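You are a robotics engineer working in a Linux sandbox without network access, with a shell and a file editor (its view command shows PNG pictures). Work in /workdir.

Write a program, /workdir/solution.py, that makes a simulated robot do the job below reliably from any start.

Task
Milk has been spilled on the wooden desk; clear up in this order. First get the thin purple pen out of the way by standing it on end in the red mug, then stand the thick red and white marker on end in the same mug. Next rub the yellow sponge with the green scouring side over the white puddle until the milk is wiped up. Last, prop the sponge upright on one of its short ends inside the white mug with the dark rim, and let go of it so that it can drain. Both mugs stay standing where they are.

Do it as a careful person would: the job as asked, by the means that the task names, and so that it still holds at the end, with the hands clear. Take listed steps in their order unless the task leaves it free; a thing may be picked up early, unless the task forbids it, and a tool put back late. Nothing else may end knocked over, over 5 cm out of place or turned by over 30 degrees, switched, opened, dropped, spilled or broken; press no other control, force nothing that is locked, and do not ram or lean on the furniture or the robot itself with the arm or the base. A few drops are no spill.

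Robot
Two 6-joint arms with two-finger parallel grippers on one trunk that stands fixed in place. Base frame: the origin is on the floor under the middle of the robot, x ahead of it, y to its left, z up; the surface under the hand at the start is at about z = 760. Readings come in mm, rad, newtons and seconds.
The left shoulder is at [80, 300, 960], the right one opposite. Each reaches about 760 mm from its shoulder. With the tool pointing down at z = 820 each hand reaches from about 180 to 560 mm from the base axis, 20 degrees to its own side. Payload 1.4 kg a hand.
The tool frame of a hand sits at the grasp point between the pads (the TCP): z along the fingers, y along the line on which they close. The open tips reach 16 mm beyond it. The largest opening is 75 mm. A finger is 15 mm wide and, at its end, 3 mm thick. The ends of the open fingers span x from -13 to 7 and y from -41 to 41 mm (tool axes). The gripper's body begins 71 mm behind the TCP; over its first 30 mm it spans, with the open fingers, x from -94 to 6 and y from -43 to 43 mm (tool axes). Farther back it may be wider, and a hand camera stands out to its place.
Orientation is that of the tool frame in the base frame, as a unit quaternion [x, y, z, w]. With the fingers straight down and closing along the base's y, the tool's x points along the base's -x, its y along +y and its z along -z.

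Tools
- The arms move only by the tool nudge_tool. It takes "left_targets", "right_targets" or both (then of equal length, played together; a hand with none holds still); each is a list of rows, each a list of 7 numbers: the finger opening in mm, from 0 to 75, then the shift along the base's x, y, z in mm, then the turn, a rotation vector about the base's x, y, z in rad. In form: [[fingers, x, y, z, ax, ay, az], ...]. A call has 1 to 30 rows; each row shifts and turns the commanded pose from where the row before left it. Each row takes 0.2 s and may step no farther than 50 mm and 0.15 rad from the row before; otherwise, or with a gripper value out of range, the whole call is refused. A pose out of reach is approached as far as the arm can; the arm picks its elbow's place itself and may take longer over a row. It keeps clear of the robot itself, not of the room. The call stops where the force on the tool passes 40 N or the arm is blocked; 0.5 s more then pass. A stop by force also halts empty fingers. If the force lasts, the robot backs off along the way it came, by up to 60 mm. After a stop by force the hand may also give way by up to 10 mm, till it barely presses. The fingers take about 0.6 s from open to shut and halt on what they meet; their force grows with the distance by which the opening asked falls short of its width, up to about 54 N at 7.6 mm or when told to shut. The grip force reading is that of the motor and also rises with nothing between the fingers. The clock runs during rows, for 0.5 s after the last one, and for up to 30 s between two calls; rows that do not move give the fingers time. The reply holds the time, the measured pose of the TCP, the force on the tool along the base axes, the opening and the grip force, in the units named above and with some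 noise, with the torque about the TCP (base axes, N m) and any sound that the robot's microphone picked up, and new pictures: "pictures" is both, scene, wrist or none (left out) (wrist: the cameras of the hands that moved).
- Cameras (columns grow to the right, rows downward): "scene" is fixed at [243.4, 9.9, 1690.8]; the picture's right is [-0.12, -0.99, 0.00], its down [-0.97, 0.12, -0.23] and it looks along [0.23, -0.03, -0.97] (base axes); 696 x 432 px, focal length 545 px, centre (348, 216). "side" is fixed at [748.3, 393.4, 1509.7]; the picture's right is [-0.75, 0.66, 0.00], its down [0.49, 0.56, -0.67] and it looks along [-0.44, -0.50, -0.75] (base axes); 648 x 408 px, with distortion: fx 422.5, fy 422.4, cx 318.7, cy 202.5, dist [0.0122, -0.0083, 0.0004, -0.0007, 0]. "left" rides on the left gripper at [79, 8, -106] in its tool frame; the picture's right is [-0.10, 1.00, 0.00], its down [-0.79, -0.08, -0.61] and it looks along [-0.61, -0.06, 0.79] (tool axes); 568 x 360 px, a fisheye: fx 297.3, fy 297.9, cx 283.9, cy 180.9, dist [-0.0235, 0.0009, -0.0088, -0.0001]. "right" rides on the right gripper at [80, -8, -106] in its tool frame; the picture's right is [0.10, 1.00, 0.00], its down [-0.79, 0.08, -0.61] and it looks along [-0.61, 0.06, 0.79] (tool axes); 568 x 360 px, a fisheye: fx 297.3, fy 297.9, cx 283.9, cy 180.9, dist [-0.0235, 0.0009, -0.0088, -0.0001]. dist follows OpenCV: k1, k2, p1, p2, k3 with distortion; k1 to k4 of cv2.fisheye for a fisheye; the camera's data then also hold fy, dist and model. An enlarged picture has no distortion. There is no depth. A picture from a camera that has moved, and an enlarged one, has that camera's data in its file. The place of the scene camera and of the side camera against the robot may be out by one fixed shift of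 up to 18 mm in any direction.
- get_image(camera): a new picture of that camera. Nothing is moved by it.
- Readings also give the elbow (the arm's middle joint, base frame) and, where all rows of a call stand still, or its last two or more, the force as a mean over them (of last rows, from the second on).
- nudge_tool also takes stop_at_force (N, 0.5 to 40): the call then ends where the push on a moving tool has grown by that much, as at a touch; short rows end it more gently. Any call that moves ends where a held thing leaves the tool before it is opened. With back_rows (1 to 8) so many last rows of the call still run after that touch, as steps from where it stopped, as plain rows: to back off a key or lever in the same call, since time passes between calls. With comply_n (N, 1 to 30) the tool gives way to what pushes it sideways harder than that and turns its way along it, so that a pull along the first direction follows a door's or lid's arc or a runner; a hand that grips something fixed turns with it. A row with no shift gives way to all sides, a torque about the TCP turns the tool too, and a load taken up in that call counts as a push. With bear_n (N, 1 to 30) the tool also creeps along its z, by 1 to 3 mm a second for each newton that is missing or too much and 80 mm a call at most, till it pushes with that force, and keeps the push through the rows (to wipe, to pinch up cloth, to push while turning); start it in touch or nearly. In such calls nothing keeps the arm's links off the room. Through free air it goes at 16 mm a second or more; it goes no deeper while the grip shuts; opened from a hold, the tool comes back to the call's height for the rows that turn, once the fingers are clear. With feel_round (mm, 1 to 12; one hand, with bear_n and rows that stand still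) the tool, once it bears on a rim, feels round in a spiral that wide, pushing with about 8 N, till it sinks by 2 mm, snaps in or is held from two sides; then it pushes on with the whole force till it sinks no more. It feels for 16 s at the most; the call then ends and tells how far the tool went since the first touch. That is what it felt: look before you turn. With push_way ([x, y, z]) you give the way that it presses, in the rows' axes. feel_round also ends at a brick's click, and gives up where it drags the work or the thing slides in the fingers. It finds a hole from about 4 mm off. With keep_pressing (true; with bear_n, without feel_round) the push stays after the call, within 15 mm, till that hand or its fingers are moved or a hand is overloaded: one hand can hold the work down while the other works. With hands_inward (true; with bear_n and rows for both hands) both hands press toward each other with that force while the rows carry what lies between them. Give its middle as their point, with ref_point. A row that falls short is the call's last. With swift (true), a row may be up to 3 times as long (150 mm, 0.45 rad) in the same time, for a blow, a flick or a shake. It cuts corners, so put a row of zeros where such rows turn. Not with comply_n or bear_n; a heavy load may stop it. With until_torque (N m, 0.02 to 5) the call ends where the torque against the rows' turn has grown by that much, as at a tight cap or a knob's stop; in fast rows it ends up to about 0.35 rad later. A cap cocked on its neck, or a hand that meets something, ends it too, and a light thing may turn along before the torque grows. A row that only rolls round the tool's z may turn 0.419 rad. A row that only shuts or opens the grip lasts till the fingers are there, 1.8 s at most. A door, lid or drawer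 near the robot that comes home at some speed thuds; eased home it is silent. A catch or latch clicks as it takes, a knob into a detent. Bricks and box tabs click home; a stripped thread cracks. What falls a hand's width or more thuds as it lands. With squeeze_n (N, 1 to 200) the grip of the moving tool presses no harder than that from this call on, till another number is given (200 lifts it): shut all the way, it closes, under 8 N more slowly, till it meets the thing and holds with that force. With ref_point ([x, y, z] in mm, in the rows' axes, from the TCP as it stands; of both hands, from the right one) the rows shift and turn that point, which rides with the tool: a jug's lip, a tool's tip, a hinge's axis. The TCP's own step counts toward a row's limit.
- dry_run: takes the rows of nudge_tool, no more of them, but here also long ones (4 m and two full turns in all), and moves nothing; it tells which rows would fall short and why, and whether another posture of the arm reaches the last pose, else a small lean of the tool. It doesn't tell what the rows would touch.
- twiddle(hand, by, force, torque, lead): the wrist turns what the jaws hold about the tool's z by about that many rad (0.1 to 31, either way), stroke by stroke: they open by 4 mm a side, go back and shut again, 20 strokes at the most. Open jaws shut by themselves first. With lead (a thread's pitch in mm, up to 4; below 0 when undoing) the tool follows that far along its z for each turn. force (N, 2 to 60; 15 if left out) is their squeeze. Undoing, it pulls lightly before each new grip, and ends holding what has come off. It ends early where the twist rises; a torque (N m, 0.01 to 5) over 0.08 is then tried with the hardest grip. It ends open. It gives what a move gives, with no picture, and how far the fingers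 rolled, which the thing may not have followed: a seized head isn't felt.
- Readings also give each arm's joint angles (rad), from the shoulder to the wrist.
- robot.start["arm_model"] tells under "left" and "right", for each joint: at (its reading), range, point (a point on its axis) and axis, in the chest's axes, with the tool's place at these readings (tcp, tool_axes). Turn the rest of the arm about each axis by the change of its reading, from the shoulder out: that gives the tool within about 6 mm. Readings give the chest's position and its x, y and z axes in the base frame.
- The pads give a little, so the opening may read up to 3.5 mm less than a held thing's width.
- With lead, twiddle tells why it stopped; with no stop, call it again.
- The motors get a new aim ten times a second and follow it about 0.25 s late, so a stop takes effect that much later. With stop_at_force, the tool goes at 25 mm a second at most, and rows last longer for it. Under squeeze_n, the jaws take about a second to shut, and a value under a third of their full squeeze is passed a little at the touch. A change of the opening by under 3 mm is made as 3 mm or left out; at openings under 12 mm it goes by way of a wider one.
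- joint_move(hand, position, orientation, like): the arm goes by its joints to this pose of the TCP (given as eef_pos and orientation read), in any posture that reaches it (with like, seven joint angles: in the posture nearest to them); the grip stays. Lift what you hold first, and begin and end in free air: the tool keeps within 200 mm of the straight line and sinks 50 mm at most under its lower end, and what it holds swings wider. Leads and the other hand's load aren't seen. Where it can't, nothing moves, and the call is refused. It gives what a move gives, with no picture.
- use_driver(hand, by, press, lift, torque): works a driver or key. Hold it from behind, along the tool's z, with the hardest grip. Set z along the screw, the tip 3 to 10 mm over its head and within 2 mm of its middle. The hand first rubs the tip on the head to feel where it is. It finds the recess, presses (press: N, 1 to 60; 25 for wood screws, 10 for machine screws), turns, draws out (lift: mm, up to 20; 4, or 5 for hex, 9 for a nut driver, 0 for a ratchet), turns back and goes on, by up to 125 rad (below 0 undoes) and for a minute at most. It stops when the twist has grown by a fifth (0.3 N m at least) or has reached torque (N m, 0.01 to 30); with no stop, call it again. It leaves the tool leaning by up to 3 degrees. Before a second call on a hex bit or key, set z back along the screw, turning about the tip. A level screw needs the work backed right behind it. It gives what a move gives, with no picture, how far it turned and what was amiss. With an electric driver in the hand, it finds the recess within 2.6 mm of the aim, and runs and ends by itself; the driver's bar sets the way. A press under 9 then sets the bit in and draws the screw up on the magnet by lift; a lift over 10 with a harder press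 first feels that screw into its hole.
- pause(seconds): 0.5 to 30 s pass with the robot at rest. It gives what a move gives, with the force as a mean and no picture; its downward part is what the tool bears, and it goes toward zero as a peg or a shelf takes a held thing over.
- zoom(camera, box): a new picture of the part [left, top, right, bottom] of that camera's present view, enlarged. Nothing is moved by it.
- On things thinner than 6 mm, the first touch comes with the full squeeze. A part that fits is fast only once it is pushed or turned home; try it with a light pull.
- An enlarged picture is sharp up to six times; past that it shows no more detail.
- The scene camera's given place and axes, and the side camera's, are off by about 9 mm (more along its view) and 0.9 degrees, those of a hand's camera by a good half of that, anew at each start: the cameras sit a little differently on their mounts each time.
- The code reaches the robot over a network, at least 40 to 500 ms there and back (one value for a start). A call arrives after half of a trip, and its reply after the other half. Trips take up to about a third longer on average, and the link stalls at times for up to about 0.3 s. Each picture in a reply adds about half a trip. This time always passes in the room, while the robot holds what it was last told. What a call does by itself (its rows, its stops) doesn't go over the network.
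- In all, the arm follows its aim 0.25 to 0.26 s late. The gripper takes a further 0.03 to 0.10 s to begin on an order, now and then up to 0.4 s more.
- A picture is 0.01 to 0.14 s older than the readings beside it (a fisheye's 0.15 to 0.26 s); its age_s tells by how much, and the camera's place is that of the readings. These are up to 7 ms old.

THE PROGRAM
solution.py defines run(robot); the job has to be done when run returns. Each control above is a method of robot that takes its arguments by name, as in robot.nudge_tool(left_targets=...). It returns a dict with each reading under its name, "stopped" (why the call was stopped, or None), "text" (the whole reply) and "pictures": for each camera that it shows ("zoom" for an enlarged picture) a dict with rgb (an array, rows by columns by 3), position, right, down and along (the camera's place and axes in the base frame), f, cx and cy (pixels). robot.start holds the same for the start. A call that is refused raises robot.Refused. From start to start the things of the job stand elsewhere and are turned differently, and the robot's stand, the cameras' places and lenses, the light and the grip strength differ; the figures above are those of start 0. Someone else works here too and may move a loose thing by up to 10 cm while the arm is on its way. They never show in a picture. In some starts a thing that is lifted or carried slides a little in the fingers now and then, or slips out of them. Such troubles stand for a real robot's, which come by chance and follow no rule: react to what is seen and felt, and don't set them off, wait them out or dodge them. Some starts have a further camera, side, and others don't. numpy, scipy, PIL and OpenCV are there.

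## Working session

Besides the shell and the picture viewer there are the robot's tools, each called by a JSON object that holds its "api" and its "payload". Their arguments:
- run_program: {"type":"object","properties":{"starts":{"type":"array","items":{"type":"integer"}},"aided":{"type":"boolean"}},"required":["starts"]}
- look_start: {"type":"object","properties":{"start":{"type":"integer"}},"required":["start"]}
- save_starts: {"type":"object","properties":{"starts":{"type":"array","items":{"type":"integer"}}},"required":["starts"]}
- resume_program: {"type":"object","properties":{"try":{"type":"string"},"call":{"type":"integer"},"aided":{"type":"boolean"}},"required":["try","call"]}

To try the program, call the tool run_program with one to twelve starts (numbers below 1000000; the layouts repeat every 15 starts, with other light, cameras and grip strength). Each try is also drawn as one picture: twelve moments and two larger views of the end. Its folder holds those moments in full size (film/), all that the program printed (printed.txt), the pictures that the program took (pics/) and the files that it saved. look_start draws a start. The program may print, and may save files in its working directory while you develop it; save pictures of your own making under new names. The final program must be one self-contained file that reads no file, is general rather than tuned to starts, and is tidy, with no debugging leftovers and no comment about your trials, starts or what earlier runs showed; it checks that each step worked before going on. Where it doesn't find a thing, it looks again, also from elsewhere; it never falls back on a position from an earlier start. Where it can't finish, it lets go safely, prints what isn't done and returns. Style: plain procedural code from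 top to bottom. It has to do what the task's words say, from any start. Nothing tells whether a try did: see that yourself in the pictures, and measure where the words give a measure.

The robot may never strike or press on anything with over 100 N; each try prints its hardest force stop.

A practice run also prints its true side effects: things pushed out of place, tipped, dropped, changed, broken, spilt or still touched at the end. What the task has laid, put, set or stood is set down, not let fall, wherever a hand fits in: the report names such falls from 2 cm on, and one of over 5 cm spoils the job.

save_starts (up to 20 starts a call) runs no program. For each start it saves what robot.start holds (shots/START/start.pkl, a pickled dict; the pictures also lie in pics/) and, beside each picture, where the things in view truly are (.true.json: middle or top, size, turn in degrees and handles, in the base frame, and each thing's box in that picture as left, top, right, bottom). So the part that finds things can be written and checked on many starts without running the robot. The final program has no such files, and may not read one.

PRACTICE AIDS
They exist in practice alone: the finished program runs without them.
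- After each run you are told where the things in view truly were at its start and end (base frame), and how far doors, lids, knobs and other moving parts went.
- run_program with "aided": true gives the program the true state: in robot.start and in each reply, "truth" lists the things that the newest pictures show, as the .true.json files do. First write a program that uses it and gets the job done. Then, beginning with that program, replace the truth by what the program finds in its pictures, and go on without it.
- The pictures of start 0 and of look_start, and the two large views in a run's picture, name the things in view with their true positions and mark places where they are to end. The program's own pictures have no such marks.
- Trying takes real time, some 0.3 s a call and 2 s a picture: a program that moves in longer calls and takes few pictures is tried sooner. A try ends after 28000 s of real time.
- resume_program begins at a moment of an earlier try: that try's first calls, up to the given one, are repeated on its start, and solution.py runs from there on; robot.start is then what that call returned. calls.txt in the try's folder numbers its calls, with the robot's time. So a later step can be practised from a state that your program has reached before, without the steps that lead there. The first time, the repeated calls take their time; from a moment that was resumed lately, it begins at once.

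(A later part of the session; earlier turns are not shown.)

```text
truly, at the start (base frame, mm): pen middle [525.0, -49.0, 765.0], turned 5.0 degrees; mug middle [598.0, 20.0, 807.0], turned 0.0 degrees; marker pen middle [440.0, 179.0, 769.0], turned -56.0 degrees; sponge middle [581.0, -144.0, 776.0]; enamel mug middle [515.0, -312.0, 800.0], turned 17.0 degrees; step four button middle [613.0, 288.0, 800.0], slid to -0.0 (shut 0.0, open 3.0); step three button middle [613.0, 324.0, 800.0], slid to -0.0 (shut 0.0, open 3.0); step five button middle [613.0, 252.0, 800.0], slid to -0.0 (shut 0.0, open 3.0); step two button middle [613.0, 360.0, 800.0], slid to -0.0 (shut 0.0, open 3.0); step six button middle [613.0, 216.0, 800.0], slid to -0.0 (shut 0.0, open 3.0); step one button middle [613.0, 396.0, 800.0], slid to -0.0 (shut 0.0, open 3.0); step seven button middle [613.0, 180.0, 800.0], slid to -0.0 (shut 0.0, open 3.0); dust cloth middle [537.0, -496.0, 761.0], its own corners [[433.0, -596.0, 761.0], [631.0, -600.0, 762.0], [635.0, -402.0, 762.0], [441.0, -397.0, 762.0]], 100% lying open; step eight button middle [613.0, 144.0, 800.0], slid to -0.0 (shut 0.0, open 3.0); pattern clear button middle [669.0, 320.0, 808.0], slid to -0.0 (shut 0.0, open 3.0); tap tempo button middle [669.0, 270.0, 808.0], slid to -0.0 (shut 0.0, open 3.0)
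truly, at the end (base frame, mm): pen middle [565.0, 26.0, 825.0], turned -73.0 degrees; mug middle [598.0, 20.0, 807.0], turned 0.0 degrees; marker pen middle [573.0, 19.0, 829.0], turned -23.0 degrees; sponge middle [500.0, -318.0, 811.0]; enamel mug middle [515.0, -312.0, 800.0], turned 17.0 degrees; dust cloth middle [537.0, -496.0, 761.0], its own corners [[433.0, -596.0, 761.0], [631.0, -600.0, 762.0], [635.0, -402.0, 762.0], [441.0, -397.0, 762.0]], 100% lying open; step two button middle [613.0, 360.0, 800.0], slid to -0.0 (shut 0.0, open 3.0); step three button middle [613.0, 324.0, 800.0], slid to -0.0 (shut 0.0, open 3.0); step one button middle [613.0, 396.0, 800.0], slid to -0.0 (shut 0.0, open 3.0); step four button middle [613.0, 288.0, 800.0], slid to -0.0 (shut 0.0, open 3.0); step five button middle [613.0, 252.0, 800.0], slid to -0.0 (shut 0.0, open 3.0); step six button middle [613.0, 216.0, 800.0], slid to -0.0 (shut 0.0, open 3.0); step seven button middle [613.0, 180.0, 800.0], slid to -0.0 (shut 0.0, open 3.0); master fader middle [576.0, 580.0, 817.0], slid to -0.0 (shut 0.0, open 110.0); pattern clear button middle [669.0, 320.0, 808.0], slid to -0.0 (shut 0.0, open 3.0); drum machine start button middle [669.0, 385.0, 808.0], slid to -0.0 (shut 0.0, open 3.0)
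truly, parts that move: step four button slides from 0 (shut) to 3 (open) mm: -0 at the start, -0 to -0 on the way, -0 at the end; step three button slides from 0 (shut) to 3 (open) mm: -0 at the start, -0 to -0 on the way, -0 at the end; step five button slides from 0 (shut) to 3 (open) mm: -0 at the start, -0 to -0 on the way, -0 at the end; step two button slides from 0 (shut) to 3 (open) mm: -0 at the start, -0 to -0 on the way, -0 at the end; step six button slides from 0 (shut) to 3 (open) mm: -0 at the start, -0 to -0 on the way, -0 at the end; step one button slides from 0 (shut) to 3 (open) mm: -0 at the start, -0 to -0 on the way, -0 at the end; step seven button slides from 0 (shut) to 3 (open) mm: -0 at the start, -0 to -0 on the way, -0 at the end; step eight button slides from 0 (shut) to 3 (open) mm: -0 at the start, -0 to -0 on the way, -0 at the end
245.1 END

start 10: the program ran to its end; ended at 198 s after 157 calls; force stops 0; side effects: none; picture: runs/012_start10/film.png
truly, at the start (base frame, mm): pen middle [487.0, 11.0, 765.0], turned 175.0 degrees; mug middle [555.0, 108.0, 807.0], turned 102.0 degrees; marker pen middle [395.0, 197.0, 769.0], turned -93.0 degrees; sponge middle [528.0, -65.0, 776.0]; enamel mug middle [457.0, -203.0, 800.0], turned 54.0 degrees; dust cloth middle [487.0, -396.0, 761.0], its own corners [[383.0, -496.0, 761.0], [581.0, -500.0, 762.0], [585.0, -302.0, 762.0], [391.0, -297.0, 762.0]], 100% lying open; step six button middle [563.0, 316.0, 800.0], slid to -0.0 (shut 0.0, open 3.0); step seven button middle [563.0, 280.0, 800.0], slid to -0.0 (shut 0.0, open 3.0); step five button middle [563.0, 352.0, 800.0], slid to -0.0 (shut 0.0, open 3.0); step eight button middle [563.0, 244.0,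 800.0], slid to -0.0 (shut 0.0, open 3.0); step four button middle [563.0, 388.0, 800.0], slid to -0.0 (shut 0.0, open 3.0); step three button middle [563.0, 424.0, 800.0], slid to -0.0 (shut 0.0, open 3.0); tap tempo button middle [619.0, 370.0, 808.0], slid to -0.0 (shut 0.0, open 3.0); step two button middle [563.0, 460.0, 800.0], slid to -0.0 (shut 0.0, open 3.0); pattern clear button middle [619.0, 420.0, 808.0], slid to -0.0 (shut 0.0, open 3.0); drum machine middle [625.0, 370.0, 790.0], turned -90.0 degrees
truly, at the end (base frame, mm): pen middle [562.0, 95.0, 823.0], turned -173.0 degrees; mug middle [568.0, 108.0, 807.0], turned 101.0 degrees; marker pen middle [561.0, 80.0, 830.0], turned -6.0 degrees; sponge middle [447.0, -216.0, 811.0]; enamel mug middle [457.0, -203.0, 800.0], turned 54.0 degrees; dust cloth middle [487.0, -396.0, 761.0], its own corners [[383.0, -496.0, 761.0], [581.0, -500.0, 762.0], [585.0, -302.0, 762.0], [391.0, -297.0, 762.0]], 100% lying open; step five button middle [563.0, 352.0, 800.0], slid to -0.0 (shut 0.0, open 3.0); step six button middle [563.0, 316.0, 800.0], slid to -0.0 (shut 0.0, open 3.0); step four button middle [563.0, 388.0, 800.0], slid to -0.0 (shut 0.0, open 3.0); step seven button middle [563.0, 280.0, 800.0], slid to -0.0 (shut 0.0, open 3.0); step three button middle [563.0, 424.0, 800.0], slid to -0.0 (shut 0.0, open 3.0); step eight button middle [563.0, 244.0, 800.0], slid to -0.0 (shut 0.0, open 3.0); step two button middle [563.0, 460.0, 800.0], slid to -0.0 (shut 0.0, open 3.0); step one button middle [563.0, 496.0, 800.0], slid to -0.0 (shut 0.0, open 3.0); tap tempo button middle [619.0, 370.0, 808.0], slid to -0.0 (shut 0.0, open 3.0); pattern clear button middle [619.0, 420.0, 808.0], slid to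 -0.0 (shut 0.0, open 3.0)
truly, parts that move: step six button slides from 0 (shut) to 3 (open) mm: -0 at the start, -0 to -0 on the way, -0 at the end; step seven button slides from 0 (shut) to 3 (open) mm: -0 at the start, -0 to -0 on the way, -0 at the end; step five button slides from 0 (shut) to 3 (open) mm: -0 at the start, -0 to -0 on the way, -0 at the end; step eight button slides from 0 (shut) to 3 (open) mm: -0 at the start, -0 to -0 on the way, -0 at the end; step four button slides from 0 (shut) to 3 (open) mm: -0 at the start, -0 to -0 on the way, -0 at the end; step three button slides from 0 (shut) to 3 (open) mm: -0 at the start, -0 to -0 on the way, -0 at the end; tap tempo button slides from 0 (shut) to 3 (open) mm: -0 at the start, -0 to -0 on the way, -0 at the end; step two button slides from 0 (shut) to 3 (open) mm: -0 at the start, -0 to -0 on the way, -0 at the end
195.1 END

start 11: the program ran to its end; ended at 196 s after 160 calls; force stops 0; side effects: none; picture: runs/012_start11/film.png
truly, at the start (base frame, mm): pen middle [485.0, -25.0, 765.0], turned 12.0 degrees; mug middle [515.0, 73.0, 807.0], turned -98.0 degrees; marker pen middle [416.0, 103.0, 769.0], turned 95.0 degrees; sponge middle [556.0, -102.0, 776.0]; enamel mug middle [532.0, -271.0, 800.0], turned 160.0 degrees; step five button middle [563.0, 302.0, 800.0], slid to -0.0 (shut 0.0, open 3.0); step four button middle [563.0, 338.0, 800.0], slid to -0.0 (shut 0.0, open 3.0); step six button middle [563.0, 266.0, 800.0], slid to -0.0 (shut 0.0, open 3.0); step three button middle [563.0, 374.0, 800.0], slid to -0.0 (shut 0.0, open 3.0); step seven button middle [563.0, 230.0, 800.0], slid to -0.0 (shut 0.0, open 3.0); dust cloth middle [487.0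, -446.0, 761.0], its own corners [[383.0, -546.0, 761.0], [581.0, -550.0, 762.0], [585.0, -352.0, 762.0], [391.0, -347.0, 762.0]], 100% lying open; step two button middle [563.0, 410.0, 800.0], slid to -0.0 (shut 0.0, open 3.0); step eight button middle [563.0, 194.0, 800.0], slid to -0.0 (shut 0.0, open 3.0); tap tempo button middle [619.0, 320.0, 808.0], slid to -0.0 (shut 0.0, open 3.0); pattern clear button middle [619.0, 370.0, 808.0], slid to -0.0 (shut 0.0, open 3.0); drum machine middle [625.0, 320.0, 790.0], turned -90.0 degrees
truly, at the end (base frame, mm): pen middle [498.0, 90.0, 828.0], turned 6.0 degrees; mug middle [515.0, 73.0, 807.0], turned -98.0 degrees; marker pen middle [518.0, 102.0, 829.0], turned 133.0 degrees; sponge middle [544.0, -279.0, 811.0]; enamel mug middle [532.0, -271.0, 800.0], turned 160.0 degrees; dust cloth middle [487.0, -446.0, 761.0], its own corners [[383.0, -546.0, 761.0], [581.0, -550.0, 762.0], [585.0, -352.0, 762.0], [391.0, -347.0, 762.0]], 100% lying open; step four button middle [563.0, 338.0, 800.0], slid to -0.0 (shut 0.0, open 3.0); step three button middle [563.0, 374.0, 800.0], slid to -0.0 (shut 0.0, open 3.0); step five button middle [563.0, 302.0, 800.0], slid to -0.0 (shut 0.0, open 3.0); step two button middle [563.0, 410.0, 800.0], slid to -0.0 (shut 0.0, open 3.0); step six button middle [563.0, 266.0, 800.0], slid to -0.0 (shut 0.0, open 3.0); step one button middle [563.0, 446.0, 800.0], slid to -0.0 (shut 0.0, open 3.0); step seven button middle [563.0, 230.0, 800.0], slid to -0.0 (shut 0.0, open 3.0); step eight button middle [563.0, 194.0, 800.0], slid to -0.0 (shut 0.0, open 3.0); pattern clear button middle [619.0, 370.0, 808.0], slid to -0.0 (shut 0.0, open 3.0); tap tempo button middle [619.0,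 320.0, 808.0], slid to -0.0 (shut 0.0, open 3.0)
truly, parts that move: step five button slides from 0 (shut) to 3 (open) mm: -0 at the start, -0 to -0 on the way, -0 at the end; step four button slides from 0 (shut) to 3 (open) mm: -0 at the start, -0 to -0 on the way, -0 at the end; step six button slides from 0 (shut) to 3 (open) mm: -0 at the start, -0 to -0 on the way, -0 at the end; step three button slides from 0 (shut) to 3 (open) mm: -0 at the start, -0 to -0 on the way, -0 at the end; step seven button slides from 0 (shut) to 3 (open) mm: -0 at the start, -0 to -0 on the way, -0 at the end; step two button slides from 0 (shut) to 3 (open) mm: -0 at the start, -0 to -0 on the way, -0 at the end; step eight button slides from 0 (shut) to 3 (open) mm: -0 at the start, -0 to -0 on the way, -0 at the end; tap tempo button slides from 0 (shut) to 3 (open) mm: -0 at the start, -0 to -0 on the way, -0 at the end
193.1 END

start 12: the program ran to its end; ended at 203 s after 177 calls; force stops 0; side effects: none; picture: runs/012_start12/film.png
truly, at the start (base frame, mm): pen middle [472.0, 20.0, 765.0], turned 12.0 degrees; mug middle [548.0, 120.0, 807.0], turned 0.0 degrees; marker pen middle [419.0, 285.0, 769.0], turned 148.0 degrees; sponge middle [552.0, -85.0, 776.0]; enamel mug middle [469.0, -220.0, 800.0], turned -28.0 degrees; dust cloth middle [487.0, -396.0, 761.0], its own corners [[383.0, -496.0, 761.0], [581.0, -500.0, 762.0], [585.0, -302.0, 762.0], [391.0, -297.0, 762.0]], 100% lying open; step six button middle [563.0, 316.0, 800.0], slid to -0.0 (shut 0.0, open 3.0); step seven button middle [563.0, 280.0, 800.0], slid to -0.0 (shut 0.0, open 3.0); step five button middle [563.0, 352.0, 800.0], slid to -0.0 (shut 0.0, open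 3.0); step eight button middle [563.0, 244.0, 800.0], slid to -0.0 (shut 0.0, open 3.0); step four button middle [563.0, 388.0, 800.0], slid to -0.0 (shut 0.0, open 3.0); step three button middle [563.0, 424.0, 800.0], slid to -0.0 (shut 0.0, open 3.0); tap tempo button middle [619.0, 370.0, 808.0], slid to -0.0 (shut 0.0, open 3.0); step two button middle [563.0, 460.0, 800.0], slid to -0.0 (shut 0.0, open 3.0); pattern clear button middle [619.0, 420.0, 808.0], slid to -0.0 (shut 0.0, open 3.0); drum machine middle [625.0, 370.0, 790.0], turned -90.0 degrees
truly, at the end (base frame, mm): pen middle [512.0, 119.0, 828.0], turned -1.0 degrees; mug middle [548.0, 120.0, 807.0], turned 0.0 degrees; marker pen middle [519.0, 128.0, 833.0], turned -160.0 degrees; sponge middle [454.0, -212.0, 811.0]; enamel mug middle [469.0, -220.0, 800.0], turned -28.0 degrees; dust cloth middle [487.0, -396.0, 761.0], its own corners [[383.0, -496.0, 761.0], [581.0, -500.0, 762.0], [585.0, -302.0, 762.0], [391.0, -297.0, 762.0]], 100% lying open; step five button middle [563.0, 352.0, 800.0], slid to -0.0 (shut 0.0, open 3.0); step six button middle [563.0, 316.0, 800.0], slid to -0.0 (shut 0.0, open 3.0); step four button middle [563.0, 388.0, 800.0], slid to -0.0 (shut 0.0, open 3.0); step seven button middle [563.0, 280.0, 800.0], slid to -0.0 (shut 0.0, open 3.0); step three button middle [563.0, 424.0, 800.0], slid to -0.0 (shut 0.0, open 3.0); step eight button middle [563.0, 244.0, 800.0], slid to -0.0 (shut 0.0, open 3.0); step two button middle [563.0, 460.0, 800.0], slid to -0.0 (shut 0.0, open 3.0); step one button middle [563.0, 496.0, 800.0], slid to -0.0 (shut 0.0, open 3.0); tap tempo button middle [619.0, 370.0, 808.0], slid to -0.0 (shut 0.0, open 3.0); pattern clear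 button middle [619.0, 420.0, 808.0], slid to -0.0 (shut 0.0, open 3.0)
truly, parts that move: step six button slides from 0 (shut) to 3 (open) mm: -0 at the start, -0 to -0 on the way, -0 at the end; step seven button slides from 0 (shut) to 3 (open) mm: -0 at the start, -0 to -0 on the way, -0 at the end; step five button slides from 0 (shut) to 3 (open) mm: -0 at the start, -0 to -0 on the way, -0 at the end; step eight button slides from 0 (shut) to 3 (open) mm: -0 at the start, -0 to -0 on the way, -0 at the end; step four button slides from 0 (shut) to 3 (open) mm: -0 at the start, -0 to -0 on the way, -0 at the end; step three button slides from 0 (shut) to 3 (open) mm: -0 at the start, -0 to -0 on the way, -0 at the end; tap tempo button slides from 0 (shut) to 3 (open) mm: -0 at the start, -0 to -0 on the way, -0 at the end; step two button slides from 0 (shut) to 3 (open) mm: -0 at the start, -0 to -0 on the way, -0 at the end
60.7 Setback: the left hand was stopped: stopped in row 5 (left hand): the held thing left the tool; the commanded pose is n
200.4 END

start 13: the program ran to its end; ended at 183 s after 158 calls; force stops 1, the hardest at 40 N; side effects: none; picture: runs/012_start13/film.png
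truly, at the start (base frame, mm): pen middle [540.0, -2.0, 765.0], turned -2.0 degrees; mug middle [561.0, 81.0, 807.0], turned 157.0 degrees; marker pen middle [489.0, 246.0, 769.0], turned 92.0 degrees; sponge middle [590.0, -60.0, 776.0]; enamel mug middle [567.0, -226.0, 800.0], turned -155.0 degrees; dust cloth middle [537.0, -396.0, 761.0], its own corners [[433.0, -496.0, 761.0], [631.0, -500.0, 762.0], [635.0, -302.0, 762.0], [441.0, -297.0, 762.0]], 100% lying open; step six button middle [613.0, 316.0, 800.0], slid to -0.0 (shut 0.0, open 3.0); step seven button middle [613.0, 280.0, 800.0], slid to -0.0 (shut 0.0, open 3.0); step five button middle [613.0, 352.0, 800.0], slid to -0.0 (shut 0.0, open 3.0); step eight button middle [613.0, 244.0, 800.0], slid to -0.0 (shut 0.0, open 3.0); step four button middle [613.0, 388.0, 800.0], slid to -0.0 (shut 0.0, open 3.0); step three button middle [613.0, 424.0, 800.0], slid to -0.0 (shut 0.0, open 3.0); step two button middle [613.0, 460.0, 800.0], slid to -0.0 (shut 0.0, open 3.0); tap tempo button middle [669.0, 370.0, 808.0], slid to -0.0 (shut 0.0, open 3.0); step one button middle [613.0, 496.0, 800.0], slid to -0.0 (shut 0.0, open 3.0); pattern clear button middle [669.0, 420.0, 808.0], slid to -0.0 (shut 0.0, open 3.0)
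truly, at the end (base frame, mm): pen middle [558.0, 70.0, 829.0], turned 8.0 degrees; mug middle [561.0, 81.0, 807.0], turned 157.0 degrees; marker pen middle [568.0, 82.0, 830.0], turned 176.0 degrees; sponge middle [578.0, -218.0, 811.0]; enamel mug middle [564.0, -227.0, 800.0], turned -152.0 degrees; dust cloth middle [537.0, -396.0, 761.0], its own corners [[433.0, -496.0, 761.0], [631.0, -500.0, 762.0], [635.0, -302.0, 762.0], [441.0, -297.0, 762.0]], 100% lying open; step five button middle [613.0, 352.0, 800.0], slid to -0.0 (shut 0.0, open 3.0); step six button middle [613.0, 316.0, 800.0], slid to -0.0 (shut 0.0, open 3.0); step four button middle [613.0, 388.0, 800.0], slid to -0.0 (shut 0.0, open 3.0); step seven button middle [613.0, 280.0, 800.0], slid to -0.0 (shut 0.0, open 3.0); step three button middle [613.0, 424.0, 800.0], slid to -0.0 (shut 0.0, open 3.0); step eight button middle [613.0, 244.0, 800.0], slid to -0.0 (shut 0.0, open 3.0); step two button middle [613.0, 460.0, 800.0], slid to -0.0 (shut 0.0, open 3.0); step one button middle [613.0, 496.0, 800.0], slid to -0.0 (shut 0.0, open 3.0); tap tempo button middle [669.0, 370.0, 808.0], slid to -0.0 (shut 0.0, open 3.0); pattern clear button middle [669.0, 420.0, 808.0], slid to -0.0 (shut 0.0, open 3.0)
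truly, parts that move: step six button slides from 0 (shut) to 3 (open) mm: -0 at the start, -0 to -0 on the way, -0 at the end; step seven button slides from 0 (shut) to 3 (open) mm: -0 at the start, -0 to -0 on the way, -0 at the end; step five button slides from 0 (shut) to 3 (open) mm: -0 at the start, -0 to -0 on the way, -0 at the end; step eight button slides from 0 (shut) to 3 (open) mm: -0 at the start, -0 to -0 on the way, -0 at the end; step four button slides from 0 (shut) to 3 (open) mm: -0 at the start, -0 to -0 on the way, -0 at the end; step three button slides from 0 (shut) to 3 (open) mm: -0 at the start, -0 to -0 on the way, -0 at the end; step two button slides from 0 (shut) to 3 (open) mm: -0 at the start, -0 to -0 on the way, -0 at the end; tap tempo button slides from 0 (shut) to 3 (open) mm: -0 at the start, -0 to -0 on the way, -0 at the end
122.0 Setback: the right hand was stopped: stopped in row 5 (right hand): the force on the tool passed its limit at 40 N (the
180.9 END

start 14: the program ran to its end; ended at 256 s after 208 calls; force stops 0; side effects: none; picture: runs/012_start14/film.png
truly, at the start (base frame, mm): pen middle [479.0, 7.0, 765.0], turned -6.0 degrees; mug middle [548.0, 70.0, 807.0], turned 0.0 degrees; marker pen middle [395.0, 136.0, 769.0], turned 153.0 degrees; sponge middle [540.0, -76.0, 776.0]; enamel mug middle [526.0, -262.0, 800.0], turned -15.0 degrees; step five button middle [563.0, 302.0, 800.0], slid to -0.0 (shut 0.0, open 3.0); step six button middle [563.0, 266.0, 800.0], slid to -0.0 (shut 0.0, open 3.0); step four button middle [563.0, 338.0, 800.0], slid to -0.0 (shut 0.0, open 3.0); step seven button middle [563.0, 230.0, 800.0], slid to -0.0 (shut 0.0, open 3.0); step three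 button middle [563.0, 374.0, 800.0], slid to -0.0 (shut 0.0, open 3.0); dust cloth middle [487.0, -446.0, 761.0], its own corners [[383.0, -546.0, 761.0], [581.0, -550.0, 762.0], [585.0, -352.0, 762.0], [391.0, -347.0, 762.0]], 100% lying open; step eight button middle [563.0, 194.0, 800.0], slid to -0.0 (shut 0.0, open 3.0); step two button middle [563.0, 410.0, 800.0], slid to -0.0 (shut 0.0, open 3.0); tap tempo button middle [619.0, 320.0, 808.0], slid to -0.0 (shut 0.0, open 3.0); step one button middle [563.0, 446.0, 800.0], slid to -0.0 (shut 0.0, open 3.0); pattern clear button middle [619.0, 370.0, 808.0], slid to -0.0 (shut 0.0, open 3.0)
truly, at the end (base frame, mm): pen middle [522.0, 80.0, 825.0], turned -42.0 degrees; mug middle [547.0, 69.0, 807.0], turned -2.0 degrees; marker pen middle [516.0, 68.0, 830.0], turned 138.0 degrees; sponge middle [510.0, -256.0, 811.0]; enamel mug middle [526.0, -262.0, 800.0], turned -15.0 degrees; dust cloth middle [487.0, -446.0, 761.0], its own corners [[383.0, -546.0, 761.0], [581.0, -550.0, 762.0], [585.0, -352.0, 762.0], [391.0, -347.0, 762.0]], 100% lying open; step four button middle [563.0, 338.0, 800.0], slid to -0.0 (shut 0.0, open 3.0); step three button middle [563.0, 374.0, 800.0], slid to -0.0 (shut 0.0, open 3.0); step five button middle [563.0, 302.0, 800.0], slid to -0.0 (shut 0.0, open 3.0); step two button middle [563.0, 410.0, 800.0], slid to -0.0 (shut 0.0, open 3.0); step six button middle [563.0, 266.0, 800.0], slid to -0.0 (shut 0.0, open 3.0); step one button middle [563.0, 446.0, 800.0], slid to -0.0 (shut 0.0, open 3.0); step seven button middle [563.0, 230.0, 800.0], slid to -0.0 (shut 0.0, open 3.0); step eight button middle [563.0, 194.0, 800.0], slid to -0.0 (shut 0.0, open 3.0); pattern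 clear button middle [619.0, 370.0, 808.0], slid to -0.0 (shut 0.0, open 3.0); tap tempo button middle [619.0, 320.0, 808.0], slid to -0.0 (shut 0.0, open 3.0)
truly, parts that move: step five button slides from 0 (shut) to 3 (open) mm: -0 at the start, -0 to -0 on the way, -0 at the end; step six button slides from 0 (shut) to 3 (open) mm: -0 at the start, -0 to -0 on the way, -0 at the end; step four button slides from 0 (shut) to 3 (open) mm: -0 at the start, -0 to -0 on the way, -0 at the end; step seven button slides from 0 (shut) to 3 (open) mm: -0 at the start, -0 to -0 on the way, -0 at the end; step three button slides from 0 (shut) to 3 (open) mm: -0 at the start, -0 to -0 on the way, -0 at the end; step eight button slides from 0 (shut) to 3 (open) mm: -0 at the start, -0 to -0 on the way, -0 at the end; step two button slides from 0 (shut) to 3 (open) mm: -0 at the start, -0 to -0 on the way, -0 at the end; tap tempo button slides from 0 (shut) to 3 (open) mm: -0 at the start, -0 to -0 on the way, -0 at the end
253.6 END

start 15: the program ran to its end; ended at 203 s after 159 calls; force stops 0; side effects: none; picture: runs/012_start15/film.png
truly, at the start (base frame, mm): pen middle [545.0, 30.0, 765.0], turned 0.0 degrees; mug middle [579.0, 118.0, 807.0], turned 12.0 degrees; marker pen middle [448.0, 143.0, 769.0], turned -116.0 degrees; sponge middle [603.0, -89.0, 776.0]; enamel mug middle [529.0, -210.0, 800.0], turned 41.0 degrees; dust cloth middle [537.0, -396.0, 761.0], its own corners [[433.0, -496.0, 761.0], [631.0, -500.0, 762.0], [635.0, -302.0, 762.0], [441.0, -297.0, 762.0]], 100% lying open; step six button middle [613.0, 316.0, 800.0], slid to -0.0 (shut 0.0, open 3.0); step seven button middle [613.0, 280.0, 800.0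], slid to -0.0 (shut 0.0, open 3.0); step five button middle [613.0, 352.0, 800.0], slid to -0.0 (shut 0.0, open 3.0); step eight button middle [613.0, 244.0, 800.0], slid to -0.0 (shut 0.0, open 3.0); step four button middle [613.0, 388.0, 800.0], slid to -0.0 (shut 0.0, open 3.0); step three button middle [613.0, 424.0, 800.0], slid to -0.0 (shut 0.0, open 3.0); step two button middle [613.0, 460.0, 800.0], slid to -0.0 (shut 0.0, open 3.0); tap tempo button middle [669.0, 370.0, 808.0], slid to -0.0 (shut 0.0, open 3.0); step one button middle [613.0, 496.0, 800.0], slid to -0.0 (shut 0.0, open 3.0); pattern clear button middle [669.0, 420.0, 808.0], slid to -0.0 (shut 0.0, open 3.0)
truly, at the end (base frame, mm): pen middle [542.0, 108.0, 829.0], turned 8.0 degrees; mug middle [579.0, 118.0, 807.0], turned 13.0 degrees; marker pen middle [550.0, 124.0, 831.0], turned 161.0 degrees; sponge middle [520.0, -221.0, 811.0]; enamel mug middle [529.0, -210.0, 800.0], turned 41.0 degrees; dust cloth middle [537.0, -396.0, 761.0], its own corners [[433.0, -496.0, 761.0], [631.0, -500.0, 762.0], [635.0, -302.0, 762.0], [441.0, -297.0, 762.0]], 100% lying open; step five button middle [613.0, 352.0, 800.0], slid to -0.0 (shut 0.0, open 3.0); step six button middle [613.0, 316.0, 800.0], slid to -0.0 (shut 0.0, open 3.0); step four button middle [613.0, 388.0, 800.0], slid to -0.0 (shut 0.0, open 3.0); step seven button middle [613.0, 280.0, 800.0], slid to -0.0 (shut 0.0, open 3.0); step three button middle [613.0, 424.0, 800.0], slid to -0.0 (shut 0.0, open 3.0); step eight button middle [613.0, 244.0, 800.0], slid to -0.0 (shut 0.0, open 3.0); step two button middle [613.0, 460.0, 800.0], slid to -0.0 (shut 0.0, open 3.0); step one button middle [613.0, 496.0, 800.0], slid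 to -0.0 (shut 0.0, open 3.0); tap tempo button middle [669.0, 370.0, 808.0], slid to -0.0 (shut 0.0, open 3.0); pattern clear button middle [669.0, 420.0, 808.0], slid to -0.0 (shut 0.0, open 3.0)
truly, parts that move: step six button slides from 0 (shut) to 3 (open) mm: -0 at the start, -0 to -0 on the way, -0 at the end; step seven button slides from 0 (shut) to 3 (open) mm: -0 at the start, -0 to -0 on the way, -0 at the end; step five button slides from 0 (shut) to 3 (open) mm: -0 at the start, -0 to -0 on the way, -0 at the end; step eight button slides from 0 (shut) to 3 (open) mm: -0 at the start, -0 to -0 on the way, -0 at the end; step four button slides from 0 (shut) to 3 (open) mm: -0 at the start, -0 to -0 on the way, -0 at the end; step three button slides from 0 (shut) to 3 (open) mm: -0 at the start, -0 to -0 on the way, -0 at the end; step two button slides from 0 (shut) to 3 (open) mm: -0 at the start, -0 to -0 on the way, -0 at the end; tap tempo button slides from 0 (shut) to 3 (open) mm: -0 at the start, -0 to -0 on the way, -0 at the end
200.2 END

start 16: the program ran to its end; ended at 312 s after 218 calls; force stops 0; side effects: none; picture: runs/012_start16/film.png
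truly, at the start (base frame, mm): pen middle [508.0, -63.0, 765.0], turned 1.0 degrees; mug middle [548.0, 20.0, 807.0], turned 0.0 degrees; marker pen middle [421.0, 157.0, 769.0], turned -86.0 degrees; sponge middle [556.0, -150.0, 776.0]; enamel mug middle [525.0, -308.0, 800.0], turned 70.0 degrees; step four button middle [563.0, 288.0, 800.0], slid to -0.0 (shut 0.0, open 3.0); step three button middle [563.0, 324.0, 800.0], slid to -0.0 (shut 0.0, open 3.0); step five button middle [563.0, 252.0, 800.0], slid to -0.0 (shut 0.0, open 3.0); step two button middle [563.0, 360.0, 800.0], slid to -0.0 (shut 0.0, open 3.0); step six button middle [563.0, 216.0, 800.0], slid to -0.0 (shut 0.0, open 3.0); step one button middle [563.0, 396.0, 800.0], slid to -0.0 (shut 0.0, open 3.0); step seven button middle [563.0, 180.0, 800.0], slid to -0.0 (shut 0.0, open 3.0); pattern clear button middle [619.0, 320.0, 808.0], slid to -0.0 (shut 0.0, open 3.0); tap tempo button middle [619.0, 270.0, 808.0], slid to -0.0 (shut 0.0, open 3.0); step eight button middle [563.0, 144.0, 800.0], slid to -0.0 (shut 0.0, open 3.0); drum machine start button middle [619.0, 385.0, 808.0], slid to -0.0 (shut 0.0, open 3.0)
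truly, at the end (base frame, mm): pen middle [520.0, 1.0, 829.0], turned 46.0 degrees; mug middle [548.0, 19.0, 807.0], turned -2.0 degrees; marker pen middle [514.0, 14.0, 831.0], turned -135.0 degrees; sponge middle [517.0, -325.0, 811.0]; enamel mug middle [524.0, -308.0, 800.0], turned 69.0 degrees; dust cloth middle [487.0, -496.0, 761.0], its own corners [[383.0, -596.0, 761.0], [581.0, -600.0, 762.0], [585.0, -402.0, 762.0], [391.0, -397.0, 762.0]], 100% lying open; step two button middle [563.0, 360.0, 800.0], slid to -0.0 (shut 0.0, open 3.0); step three button middle [563.0, 324.0, 800.0], slid to -0.0 (shut 0.0, open 3.0); step one button middle [563.0, 396.0, 800.0], slid to -0.0 (shut 0.0, open 3.0); step four button middle [563.0, 288.0, 800.0], slid to -0.0 (shut 0.0, open 3.0); step five button middle [563.0, 252.0, 800.0], slid to -0.0 (shut 0.0, open 3.0); step six button middle [563.0, 216.0, 800.0], slid to -0.0 (shut 0.0, open 3.0); step seven button middle [563.0, 180.0, 800.0], slid to -0.0 (shut 0.0, open 3.0); master fader middle [526.0, 580.0, 817.0], slid to -0.0 (shut 0.0, open 110.0); pattern clear button middle [619.0, 320.0, 808.0], slid to -0.0 (shut 0.0, open 3.0); drum machine start button middle [619.0, 385.0, 808.0], slid to -0.0 (shut 0.0, open 3.0)
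truly, parts that move: step four button slides from 0 (shut) to 3 (open) mm: -0 at the start, -0 to -0 on the way, -0 at the end; step three button slides from 0 (shut) to 3 (open) mm: -0 at the start, -0 to -0 on the way, -0 at the end; step five button slides from 0 (shut) to 3 (open) mm: -0 at the start, -0 to -0 on the way, -0 at the end; step two button slides from 0 (shut) to 3 (open) mm: -0 at the start, -0 to -0 on the way, -0 at the end; step six button slides from 0 (shut) to 3 (open) mm: -0 at the start, -0 to -0 on the way, -0 at the end; step one button slides from 0 (shut) to 3 (open) mm: -0 at the start, -0 to -0 on the way, -0 at the end; step seven button slides from 0 (shut) to 3 (open) mm: -0 at the start, -0 to -0 on the way, -0 at the end; pattern clear button slides from 0 (shut) to 3 (open) mm: -0 at the start, -0 to -0 on the way, -0 at the end
156.2 Setback: the right hand was stopped: stopped in row 13 (right hand): the held thing left the tool; the commanded pose i
238.8 Setback: the right hand was stopped: stopped in row 9 (right hand): the held thing left the tool; the commanded pose is
308.1 END

start 9: the program ran to its end; ended at 197 s after 162 calls; force stops 0; side effects: none; picture: runs/012_start9/film.png
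truly, at the start (base frame, mm): pen middle [515.0, 43.0, 765.0], turned 3.0 degrees; mug middle [548.0, 120.0, 807.0], turned 0.0 degrees; marker pen middle [438.0, 250.0, 769.0], turned 134.0 degrees; sponge middle [540.0, -60.0, 776.0]; enamel mug middle [542.0, -180.0, 800.0], turned -170.0 degrees; dust cloth middle [487.0, -396.0, 761.0], its own corners [[383.0, -496.0, 761.0], [581.0, -500.0, 762.0], [585.0, -302.0, 762.0], [391.0, -297.0, 762.0]], 100% lying open; step seven button middle [563.0, 280.0, 800.0], slid to -0.0 (shut 0.0, open 3.0); step six button middle [563.0, 316.0, 800.0], slid to -0.0 (shut 0.0, open 3.0); step eight button middle [563.0, 244.0, 800.0], slid to -0.0 (shut 0.0, open 3.0); step five button middle [563.0, 352.0, 800.0], slid to -0.0 (shut 0.0, open 3.0); step four button middle [563.0, 388.0, 800.0], slid to -0.0 (shut 0.0, open 3.0); step three button middle [563.0, 424.0, 800.0], slid to -0.0 (shut 0.0, open 3.0); tap tempo button middle [619.0, 370.0, 808.0], slid to -0.0 (shut 0.0, open 3.0); step two button middle [563.0, 460.0, 800.0], slid to -0.0 (shut 0.0, open 3.0); pattern clear button middle [619.0, 420.0, 808.0], slid to -0.0 (shut 0.0, open 3.0); drum machine middle [625.0, 370.0, 790.0], turned -90.0 degrees
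truly, at the end (base frame, mm): pen middle [511.0, 123.0, 829.0], turned -16.0 degrees; mug middle [548.0, 120.0, 807.0], turned 0.0 degrees; marker pen middle [522.0, 115.0, 828.0], turned -162.0 degrees; sponge middle [554.0, -179.0, 811.0]; enamel mug middle [537.0, -180.0, 800.0], turned -173.0 degrees; dust cloth middle [487.0, -396.0, 761.0], its own corners [[383.0, -496.0, 761.0], [581.0, -500.0, 762.0], [585.0, -302.0, 762.0], [391.0, -297.0, 762.0]], 100% lying open; step five button middle [563.0, 352.0, 800.0], slid to -0.0 (shut 0.0, open 3.0); step six button middle [563.0, 316.0, 800.0], slid to -0.0 (shut 0.0, open 3.0); step four button middle [563.0, 388.0, 800.0], slid to -0.0 (shut 0.0, open 3.0); step seven button middle [563.0, 280.0, 800.0], slid to -0.0 (shut 0.0, open 3.0); step three button middle [563.0, 424.0, 800.0], slid to -0.0 (shut 0.0, open 3.0); step eight button middle [563.0, 244.0, 800.0], slid to -0.0 (shut 0.0, open 3.0); step two button middle [563.0, 460.0, 800.0], slid to -0.0 (shut 0.0, open 3.0); step one button middle [563.0, 496.0, 800.0], slid to -0.0 (shut 0.0, open 3.0); tap tempo button middle [619.0, 370.0, 808.0], slid to -0.0 (shut 0.0, open 3.0); pattern clear button middle [619.0, 420.0, 808.0], slid to -0.0 (shut 0.0, open 3.0)
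truly, parts that move: step seven button slides from 0 (shut) to 3 (open) mm: -0 at the start, -0 to -0 on the way, -0 at the end; step six button slides from 0 (shut) to 3 (open) mm: -0 at the start, -0 to -0 on the way, -0 at the end; step eight button slides from 0 (shut) to 3 (open) mm: -0 at the start, -0 to -0 on the way, -0 at the end; step five button slides from 0 (shut) to 3 (open) mm: -0 at the start, -0 to -0 on the way, -0 at the end; step four button slides from 0 (shut) to 3 (open) mm: -0 at the start, -0 to -0 on the way, -0 at the end; step three button slides from 0 (shut) to 3 (open) mm: -0 at the start, -0 to -0 on the way, -0 at the end; tap tempo button slides from 0 (shut) to 3 (open) mm: -0 at the start, -0 to -0 on the way, -0 at the end; step two button slides from 0 (shut) to 3 (open) mm: -0 at the start, -0 to -0 on the way, -0 at the end
194.1 END
```

```bash
cd /workdir; for s in 5 6 7 8 9 10 11 12 13 14 15 16; do echo "== $s: $(grep -E '^PLAN|^Setback|milk left|MOVED|hangs True' runs/012_start$s/log.txt | sed -E 's/PLAN (...)[a-z]* (.)[a-z]* ([0-9.]*) (.)[a-z]* \[ *([-0-9.]*) *([-0-9.]*).*/\1-\2 \3 \4 \6/; s/Setback: (.{12}).*(.{22})/!\1..\2/; s/ +milk left/milk/' | tr '\n' '|')"; done; python tmp/p.py 012_start12 38 58
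```

```text
== 5: pen-e 0.09 l 34.4|mar-e 0.33 l 34.4|!the marker h.. gone into the red mug|mar-e 0.33 l 34.4|!the left han..s now the measured one|mar-e 0.33 l 34.4|spo-m 0.03 r 28.6|milk 0.0|spo-e 0.26 r 34.4|
== 6: pen-e 0.11 l 34.4|mar-e 0.37 l 34.4|!the marker h.. gone into the red mug|mar-e 0.37 l 34.4|spo-m 0.03 r 28.6|milk 87.75|spo-m 0.01 r 28.6|!the right ha..s now the measured one|milk 0.0|spo-e 0.3 r 40.1|
== 7: pen-e 0.22 l 40.1|mar-e 0.33 l 40.1|spo-m 0.02 r 28.6|milk 0.0|spo-e 0.01 r 34.4|
== 8: pen-e 0.19 l 34.4|mar-e 0.46 l 40.1|spo-m 0.09 r 14.3|milk 0.0|spo-e 0.08 r 40.1|
== 9: pen-e 0.3 l 40.1|mar-e 0.36 l 40.1|spo-m 0.11 r 40.1|milk 0.0|spo-e 0.36 r 40.1|
== 10: pen-e 0.15 l 34.4|mar-e 0.57 l 34.4|spo-m 0.27 r 14.3|milk 0.0|spo-e 0.03 r 34.4|
== 11: pen-e 0.15 l 40.1|mar-e 0.41 l 40.1|spo-m 0.02 r 40.1|milk 0.0|spo-e 0.37 r 40.1|
== 12: pen-e 0.09 l 34.4|mar-e 0.32 l 34.4|!the left han..s now the measured one|mar-e 0.32 l 34.4|spo-m 0.05 r 28.6|milk 0.0|spo-e 0.03 r 34.4|
== 13: pen-e 0.29 l 34.4|mar-e 0.4 l 40.1|spo-m 0.04 r 40.1|!the right ha..s now the measured one|milk 0.0|spo-e 0.35 r 40.1|
== 14: pen-e 0.13 l 34.4|mar-e 0.29 l 34.4|spo-m 0.28 r 14.3|milk 447.75|spo-m 0.15 r 28.6|milk 0.0|spo-e 0.11 r 34.4|
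== 15: pen-e 0.16 l 40.1|mar-e 0.35 l 34.4|spo-m 0.16 r 40.1|milk 0.0|spo-e 0.06 r 34.4|
== 16: pen-e 0.15 r 40.1|mar-e 0.42 r 34.4|spo-m 0.45 r 14.3|!the right ha..s now the measured one|milk 724.5|spo-m 0.06 r 28.6|!the right ha..s now the measured one|milk 0.0|spo-e 0.31 r 40.1|
38 t=37.7 l stand_in_mug/let_go/set_fingers n=1 [515.9 119. 879.1] lag [0.6 -2.6 5.2] Fz 1.3 o 31.8 0.1 
     TRUE pen [520, 121, 831] 96
39 t=39.4 l stand_in_mug/let_go/glide n=6 [512.9 122.8 942.6] lag [-2.4 1.2 -11.3] Fz -1.7 o 31.8 0.0 
     TRUE pen [511, 113, 829] 108
 [18] q=0.77 there [532.2 125.1 854.7] level [-0.2 -0.3]
 [18] standing pen q=1.00 [509.9 120.6 828.9] x [0.09, -0.13, 0.99]
41 t=44.3 l survey/park/travel n=20 [290.7 351.4 959.7] lag [0.7 1.4 -0.3] Fz 1.0 o 75.1 0.0 
 handle red mug 0
 [20] standing pen q=1.00 [520.4 104.7 825.2] x [-0.33, -0.08, 0.94]
 handle white mug -28
SURVEY 44.3 lying ['marker', 'sponge', 'red mug', 'white mug'] standing ['pen'] puddle 4076 [414.3 -71.7 760. ]
PLAN marker end 0.32 left [-32.9 34.4 0. ] (20, 0) cpu 0.6
45 t=49.9 l pick_up/travel n=9 [378.2 308.5 886. ] lag [-0.5 2.2 -0.6] Fz 0.5 o 42.9 0.0 
 [22] q=0.85 there [408.9 283.3 772.3] level [-0.2 -0.3]
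49 t=51.9 l pick_up/come_over/steer n=4 [368.4 308. 842.2] lag [2.6 -0.3 3.8] Fz 1.4 o 42.9 0.1 
 [25] q=0.87 there [412.3 283.6 767.6] level [-0.2 -0.3]
51 t=53.6 l pick_up/come_over/steer n=4 [367.3 311.3 799.8] lag [1.7 0.5 4.3] Fz 2.5 o 42.9 0.2 
 [26] q=0.74 there [414.9 284.8 765.3] level [-0.2 -0.3]
53 t=55.1 l pick_up/steer n=3 [370.3 312.1 779. ] lag [1.4 1.1 3.4] Fz 2.3 o 42.9 0.1 
54 t=56.1 l pick_up/touch_down/glide n=2 [371.1 312.1 774.8] lag [2.2 1.1 5.2] Fz 7.6 o 42.9 0.1 
55 t=57.0 l pick_up/touch_down/glide n=2 [371.3 311.4 774.5] lag [2.4 0.4 10.9] Fz 13.3 o 42.9 0.0 
56 t=59.2 l pick_up/set_fingers n=1 [367.1 304.4 773.4] lag [-1.8 -6.6 9.8] Fz 13.2 o 18.5 21.4 
     TRUE marker pen [416, 277, 770] 21
57 t=60.7 l pick_up/rise/glide n=5 [366.7 311. 865.7] lag [-2.2 0. -4.3] Fz -2.8 o 7.4 0.0 stopped in row 5 (left hand): the held thing left the tool 
     TRUE marker pen [403, 287, 770] 72
Setback: the left hand was stopped: stopped in row 5 (left hand): the held thing left the tool
58 t=61.6 l recover/park/rise/glide n=2 [364. 310.7 875. ] lag [-2.7 -0.3 -5. ] Fz -3.0 o 0.0 0.1 
```

```bash
cd /workdir; python tmp/p.py 012_start5 50 112 | grep -v -E "SIDE|handle|standing|park" | cut -c1-165
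```

```text
51 t=55.1 l pick_up/steer n=3 [410.9 279.2 782.3] lag [3.1 0. 2.1] Fz 1.9 o 41.4 0.1 
52 t=56.1 l pick_up/touch_down/glide n=2 [411. 279.3 779.4] lag [3.2 0.1 5.2] Fz 3.6 o 41.4 0.1 
53 t=57.1 l pick_up/touch_down/glide n=2 [411.7 279.4 778.8] lag [3.9 0.2 10.6] Fz 6.8 o 41.4 0.0 
54 t=59.0 l pick_up/set_fingers n=1 [417.5 279.1 778.8] lag [9.7 -0.1 10.6] Fz 6.4 o 19.2 21.3 
     TRUE marker pen [408, 224, 769] 
55 t=60.6 l pick_up/rise/glide n=5 [405.2 277.2 865.2] lag [-2.6 -2. -4.8] Fz -1.6 o 19.2 20.8 
     TRUE marker pen [395, 223, 855] 3
 [26] held marker q=0.64 [-36.9 -1.8 36.9] foot [-91.2 -1.8 77. ] pitch 53.5
57 t=65.1 l come/travel n=16 [374.8 64.3 1021.6] lag [-0.8 0.4 1.2] Fz -1.2 o 19.2 20.7 
     TRUE marker pen [391, 60, 973] 81
 [27] held marker q=0.55 [-36.6 -1.6 38.2] foot [-91.4 -1.7 77.7] pitch 54.2
 [27] q=0.76 there [489.7 137.9 855.9] level [-0.7 3.4]
 [28] held marker q=0.54 [-37.6 -1.6 39.6] foot [-92.4 -1.9 79.1] pitch 54.2
61 t=68.5 l come/steer n=7 [451.5 145.6 1016.4] lag [1.2 -2.6 -5.2] Fz -0.2 o 19.2 20.8 
     TRUE marker pen [473, 147, 965] 95
 [30] held marker q=0.44 [-37.6 -1.6 39.6] foot [-92.4 -1.9 79.1] pitch 54.2
 [30] q=0.64 there [500.8 143.7 854.6] level [-0.7 3.4]
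63 t=69.9 l come/steer n=3 [468.8 151.5 995.3] lag [0.2 -2. 3.8] Fz 1.7 o 19.2 20.7 
     TRUE marker pen [491, 152, 945] 96
 [31] held marker q=0.41 [-37.6 -1.6 39.6] foot [-92.4 -1.9 79.1] pitch 54.2
 [31] q=0.70 there [502.4 143.2 854. ] level [-0.7 3.4]
65 t=71.7 l stand_in_mug/glide n=5 [474.8 149.5 952.6] lag [-0.6 -0.8 3.7] Fz 0.7 o 19.2 20.6 
     TRUE marker pen [497, 151, 902] 96
 [32] held marker q=0.39 [-37.6 -1.6 39.6] foot [-92.4 -1.9 79.1] pitch 54.2
 [32] q=0.67 there [501.9 143.5 852.8] level [-0.7 3.4]
67 t=74.1 l stand_in_mug/glide n=8 [491.5 142.4 913.7] lag [0.3 -0.5 34.7] Fz 10.0 o 19.2 21.4 
     TRUE pen [492, 132, 829] 91 mug [519, 128, 807]  marker pen [517, 146, 867] 100
 [33] held marker q=0.45 [-39.7 -1.6 40.2] foot [-95.2 -2.3 78.7] pitch 55.3
 [33] q=0.83 there [505.3 143.7 856. ] level [-0.7 3.4]
Setback: the marker has not gone into the red mug
69 t=75.9 l recover/glide n=4 [491.8 142.9 957.1] lag [0.6 -0. -5.9] Fz -1.9 o 19.2 21.2 
     TRUE pen [490, 134, 829] 89 marker pen [513, 145, 905] 96
70 t=81.5 l recover/lay_down/travel n=23 [367. 49.4 865.5] lag [2.2 2.7 0.9] Fz 1.8 o 19.2 21.3 
     TRUE marker pen [425, 56, 851] 2
 [34] held marker q=0.60 [-39.5 -2. 39.6] foot [-94.6 -2.6 78.6] pitch 54.8
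72 t=84.0 l recover/lay_down/steer n=6 [345.1 44.9 789. ] lag [1.8 -1. 3.2] Fz 2.6 o 19.2 20.8 
     TRUE marker pen [405, 53, 776] 1
73 t=85.0 l recover/lay_down/touch_down/glide n=2 [344.7 45.6 782.4] lag [1.4 -0.3 2.6] Fz 1.2 o 19.2 21.0 
     TRUE marker pen [405, 53, 769] 2
74 t=85.9 l recover/lay_down/touch_down/glide n=2 [344.7 45.4 781.9] lag [1.4 -0.5 8.1] Fz 7.6 o 19.2 20.9 
75 t=86.9 l recover/lay_down/let_go/set_fingers n=1 [345.2 54.7 782. ] lag [1.9 8.8 8.2] Fz 10.4 o 41.6 0.0 
     TRUE marker pen [405, 53, 769] 
76 t=88.7 l recover/lay_down/let_go/glide n=6 [342.8 50.4 846.7] lag [-0.5 4.5 -7.1] Fz -1.4 o 42.2 0.1 
PLAN marker end 0.33 left [-5.7 34.4 0. ] (20, 0) cpu 1.4
83 t=99.4 l pick_up/travel n=11 [353.1 44.7 890.8] lag [1.2 -2.4 4.2] Fz 1.2 o 42.9 0.0 
 [39] q=0.82 there [394.5 39.6 778.3] level [-0.7 3.4]
87 t=101.5 l pick_up/come_over/steer n=4 [344.7 48.6 844. ] lag [2.7 -0.2 4.3] Fz 1.9 o 42.9 0.1 
 [42] q=0.81 there [393.7 38.8 776.6] level [-0.7 3.4]
89 t=103.0 l pick_up/come_over/steer n=3 [343. 45. 809.1] lag [3.2 -0.9 5.2] Fz 1.4 o 42.9 0.1 
 [43] q=0.77 there [395.3 38.3 774.3] level [-0.7 3.4]
91 t=104.5 l pick_up/steer n=3 [343.7 45. 787.2] lag [2.8 -1.1 3.6] Fz 1.6 o 42.9 0.0 
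92 t=105.5 l pick_up/touch_down/glide n=2 [343.6 44.4 782.1] lag [2.7 -1.7 4.5] Fz 4.1 o 42.9 0.0 
93 t=106.5 l pick_up/touch_down/glide n=2 [344. 44.9 781.5] lag [3.1 -1.2 9.9] Fz 8.9 o 42.8 0.0 
94 t=108.5 l pick_up/set_fingers n=1 [345. 42.7 781.9] lag [4.1 -3.4 10.3] Fz 6.8 o 19.2 22.7 
     TRUE marker pen [405, 49, 769] 2
95 t=110.7 l pick_up/rise/glide n=5 [340.4 48.7 863.2] lag [-0.5 2.6 -6.8] Fz -0.4 o 0.0 1.5 stopped in row 5 (left hand): the held thing left the tool 
     TRUE marker pen [393, 53, 769] 
Setback: the left hand was stopped: stopped in row 5 (left hand): the held thing left the tool
PLAN marker end 0.33 left [-4.2 34.4 0. ] (20, 0) cpu 1.3
101 t=121.1 l pick_up/travel n=11 [341.7 44.4 891.4] lag [1.1 -1.5 4.8] Fz 0.7 o 41.8 0.0 
 [47] q=0.83 there [380.9 40.1 777.8] level [-0.7 3.4]
105 t=123.1 l pick_up/come_over/steer n=4 [329.7 45.1 843.5] lag [1.3 -2. 4.9] Fz 1.9 o 41.8 0.1 
 [50] q=0.77 there [382.4 38.4 775.6] level [-0.7 3.4]
107 t=124.6 l pick_up/come_over/steer n=3 [331.4 42.8 806.9] lag [1.7 -3.1 4.6] Fz 1.6 o 41.8 0.1 
 [51] q=0.75 there [384.8 38. 773.2] level [-0.7 3.4]
109 t=126.2 l pick_up/steer n=3 [333. 43.4 787.5] lag [1.3 -3. 4.4] Fz 2.1 o 41.8 0.1 
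110 t=127.1 l pick_up/touch_down/glide n=2 [333.2 43.4 781.5] lag [1.5 -3. 4.4] Fz 3.1 o 41.8 0.2 
111 t=128.1 l pick_up/touch_down/glide n=2 [333.2 43.4 781. ] lag [1.5 -3. 9.9] Fz 8.1 o 41.8 0.1 
112 t=130.1 l pick_up/set_fingers n=1 [333.3 51.6 779.3] lag [1.6 5.2 8.2] Fz 11.7 o 19.6 22.5 
     TRUE marker pen [394, 60, 769] 
```

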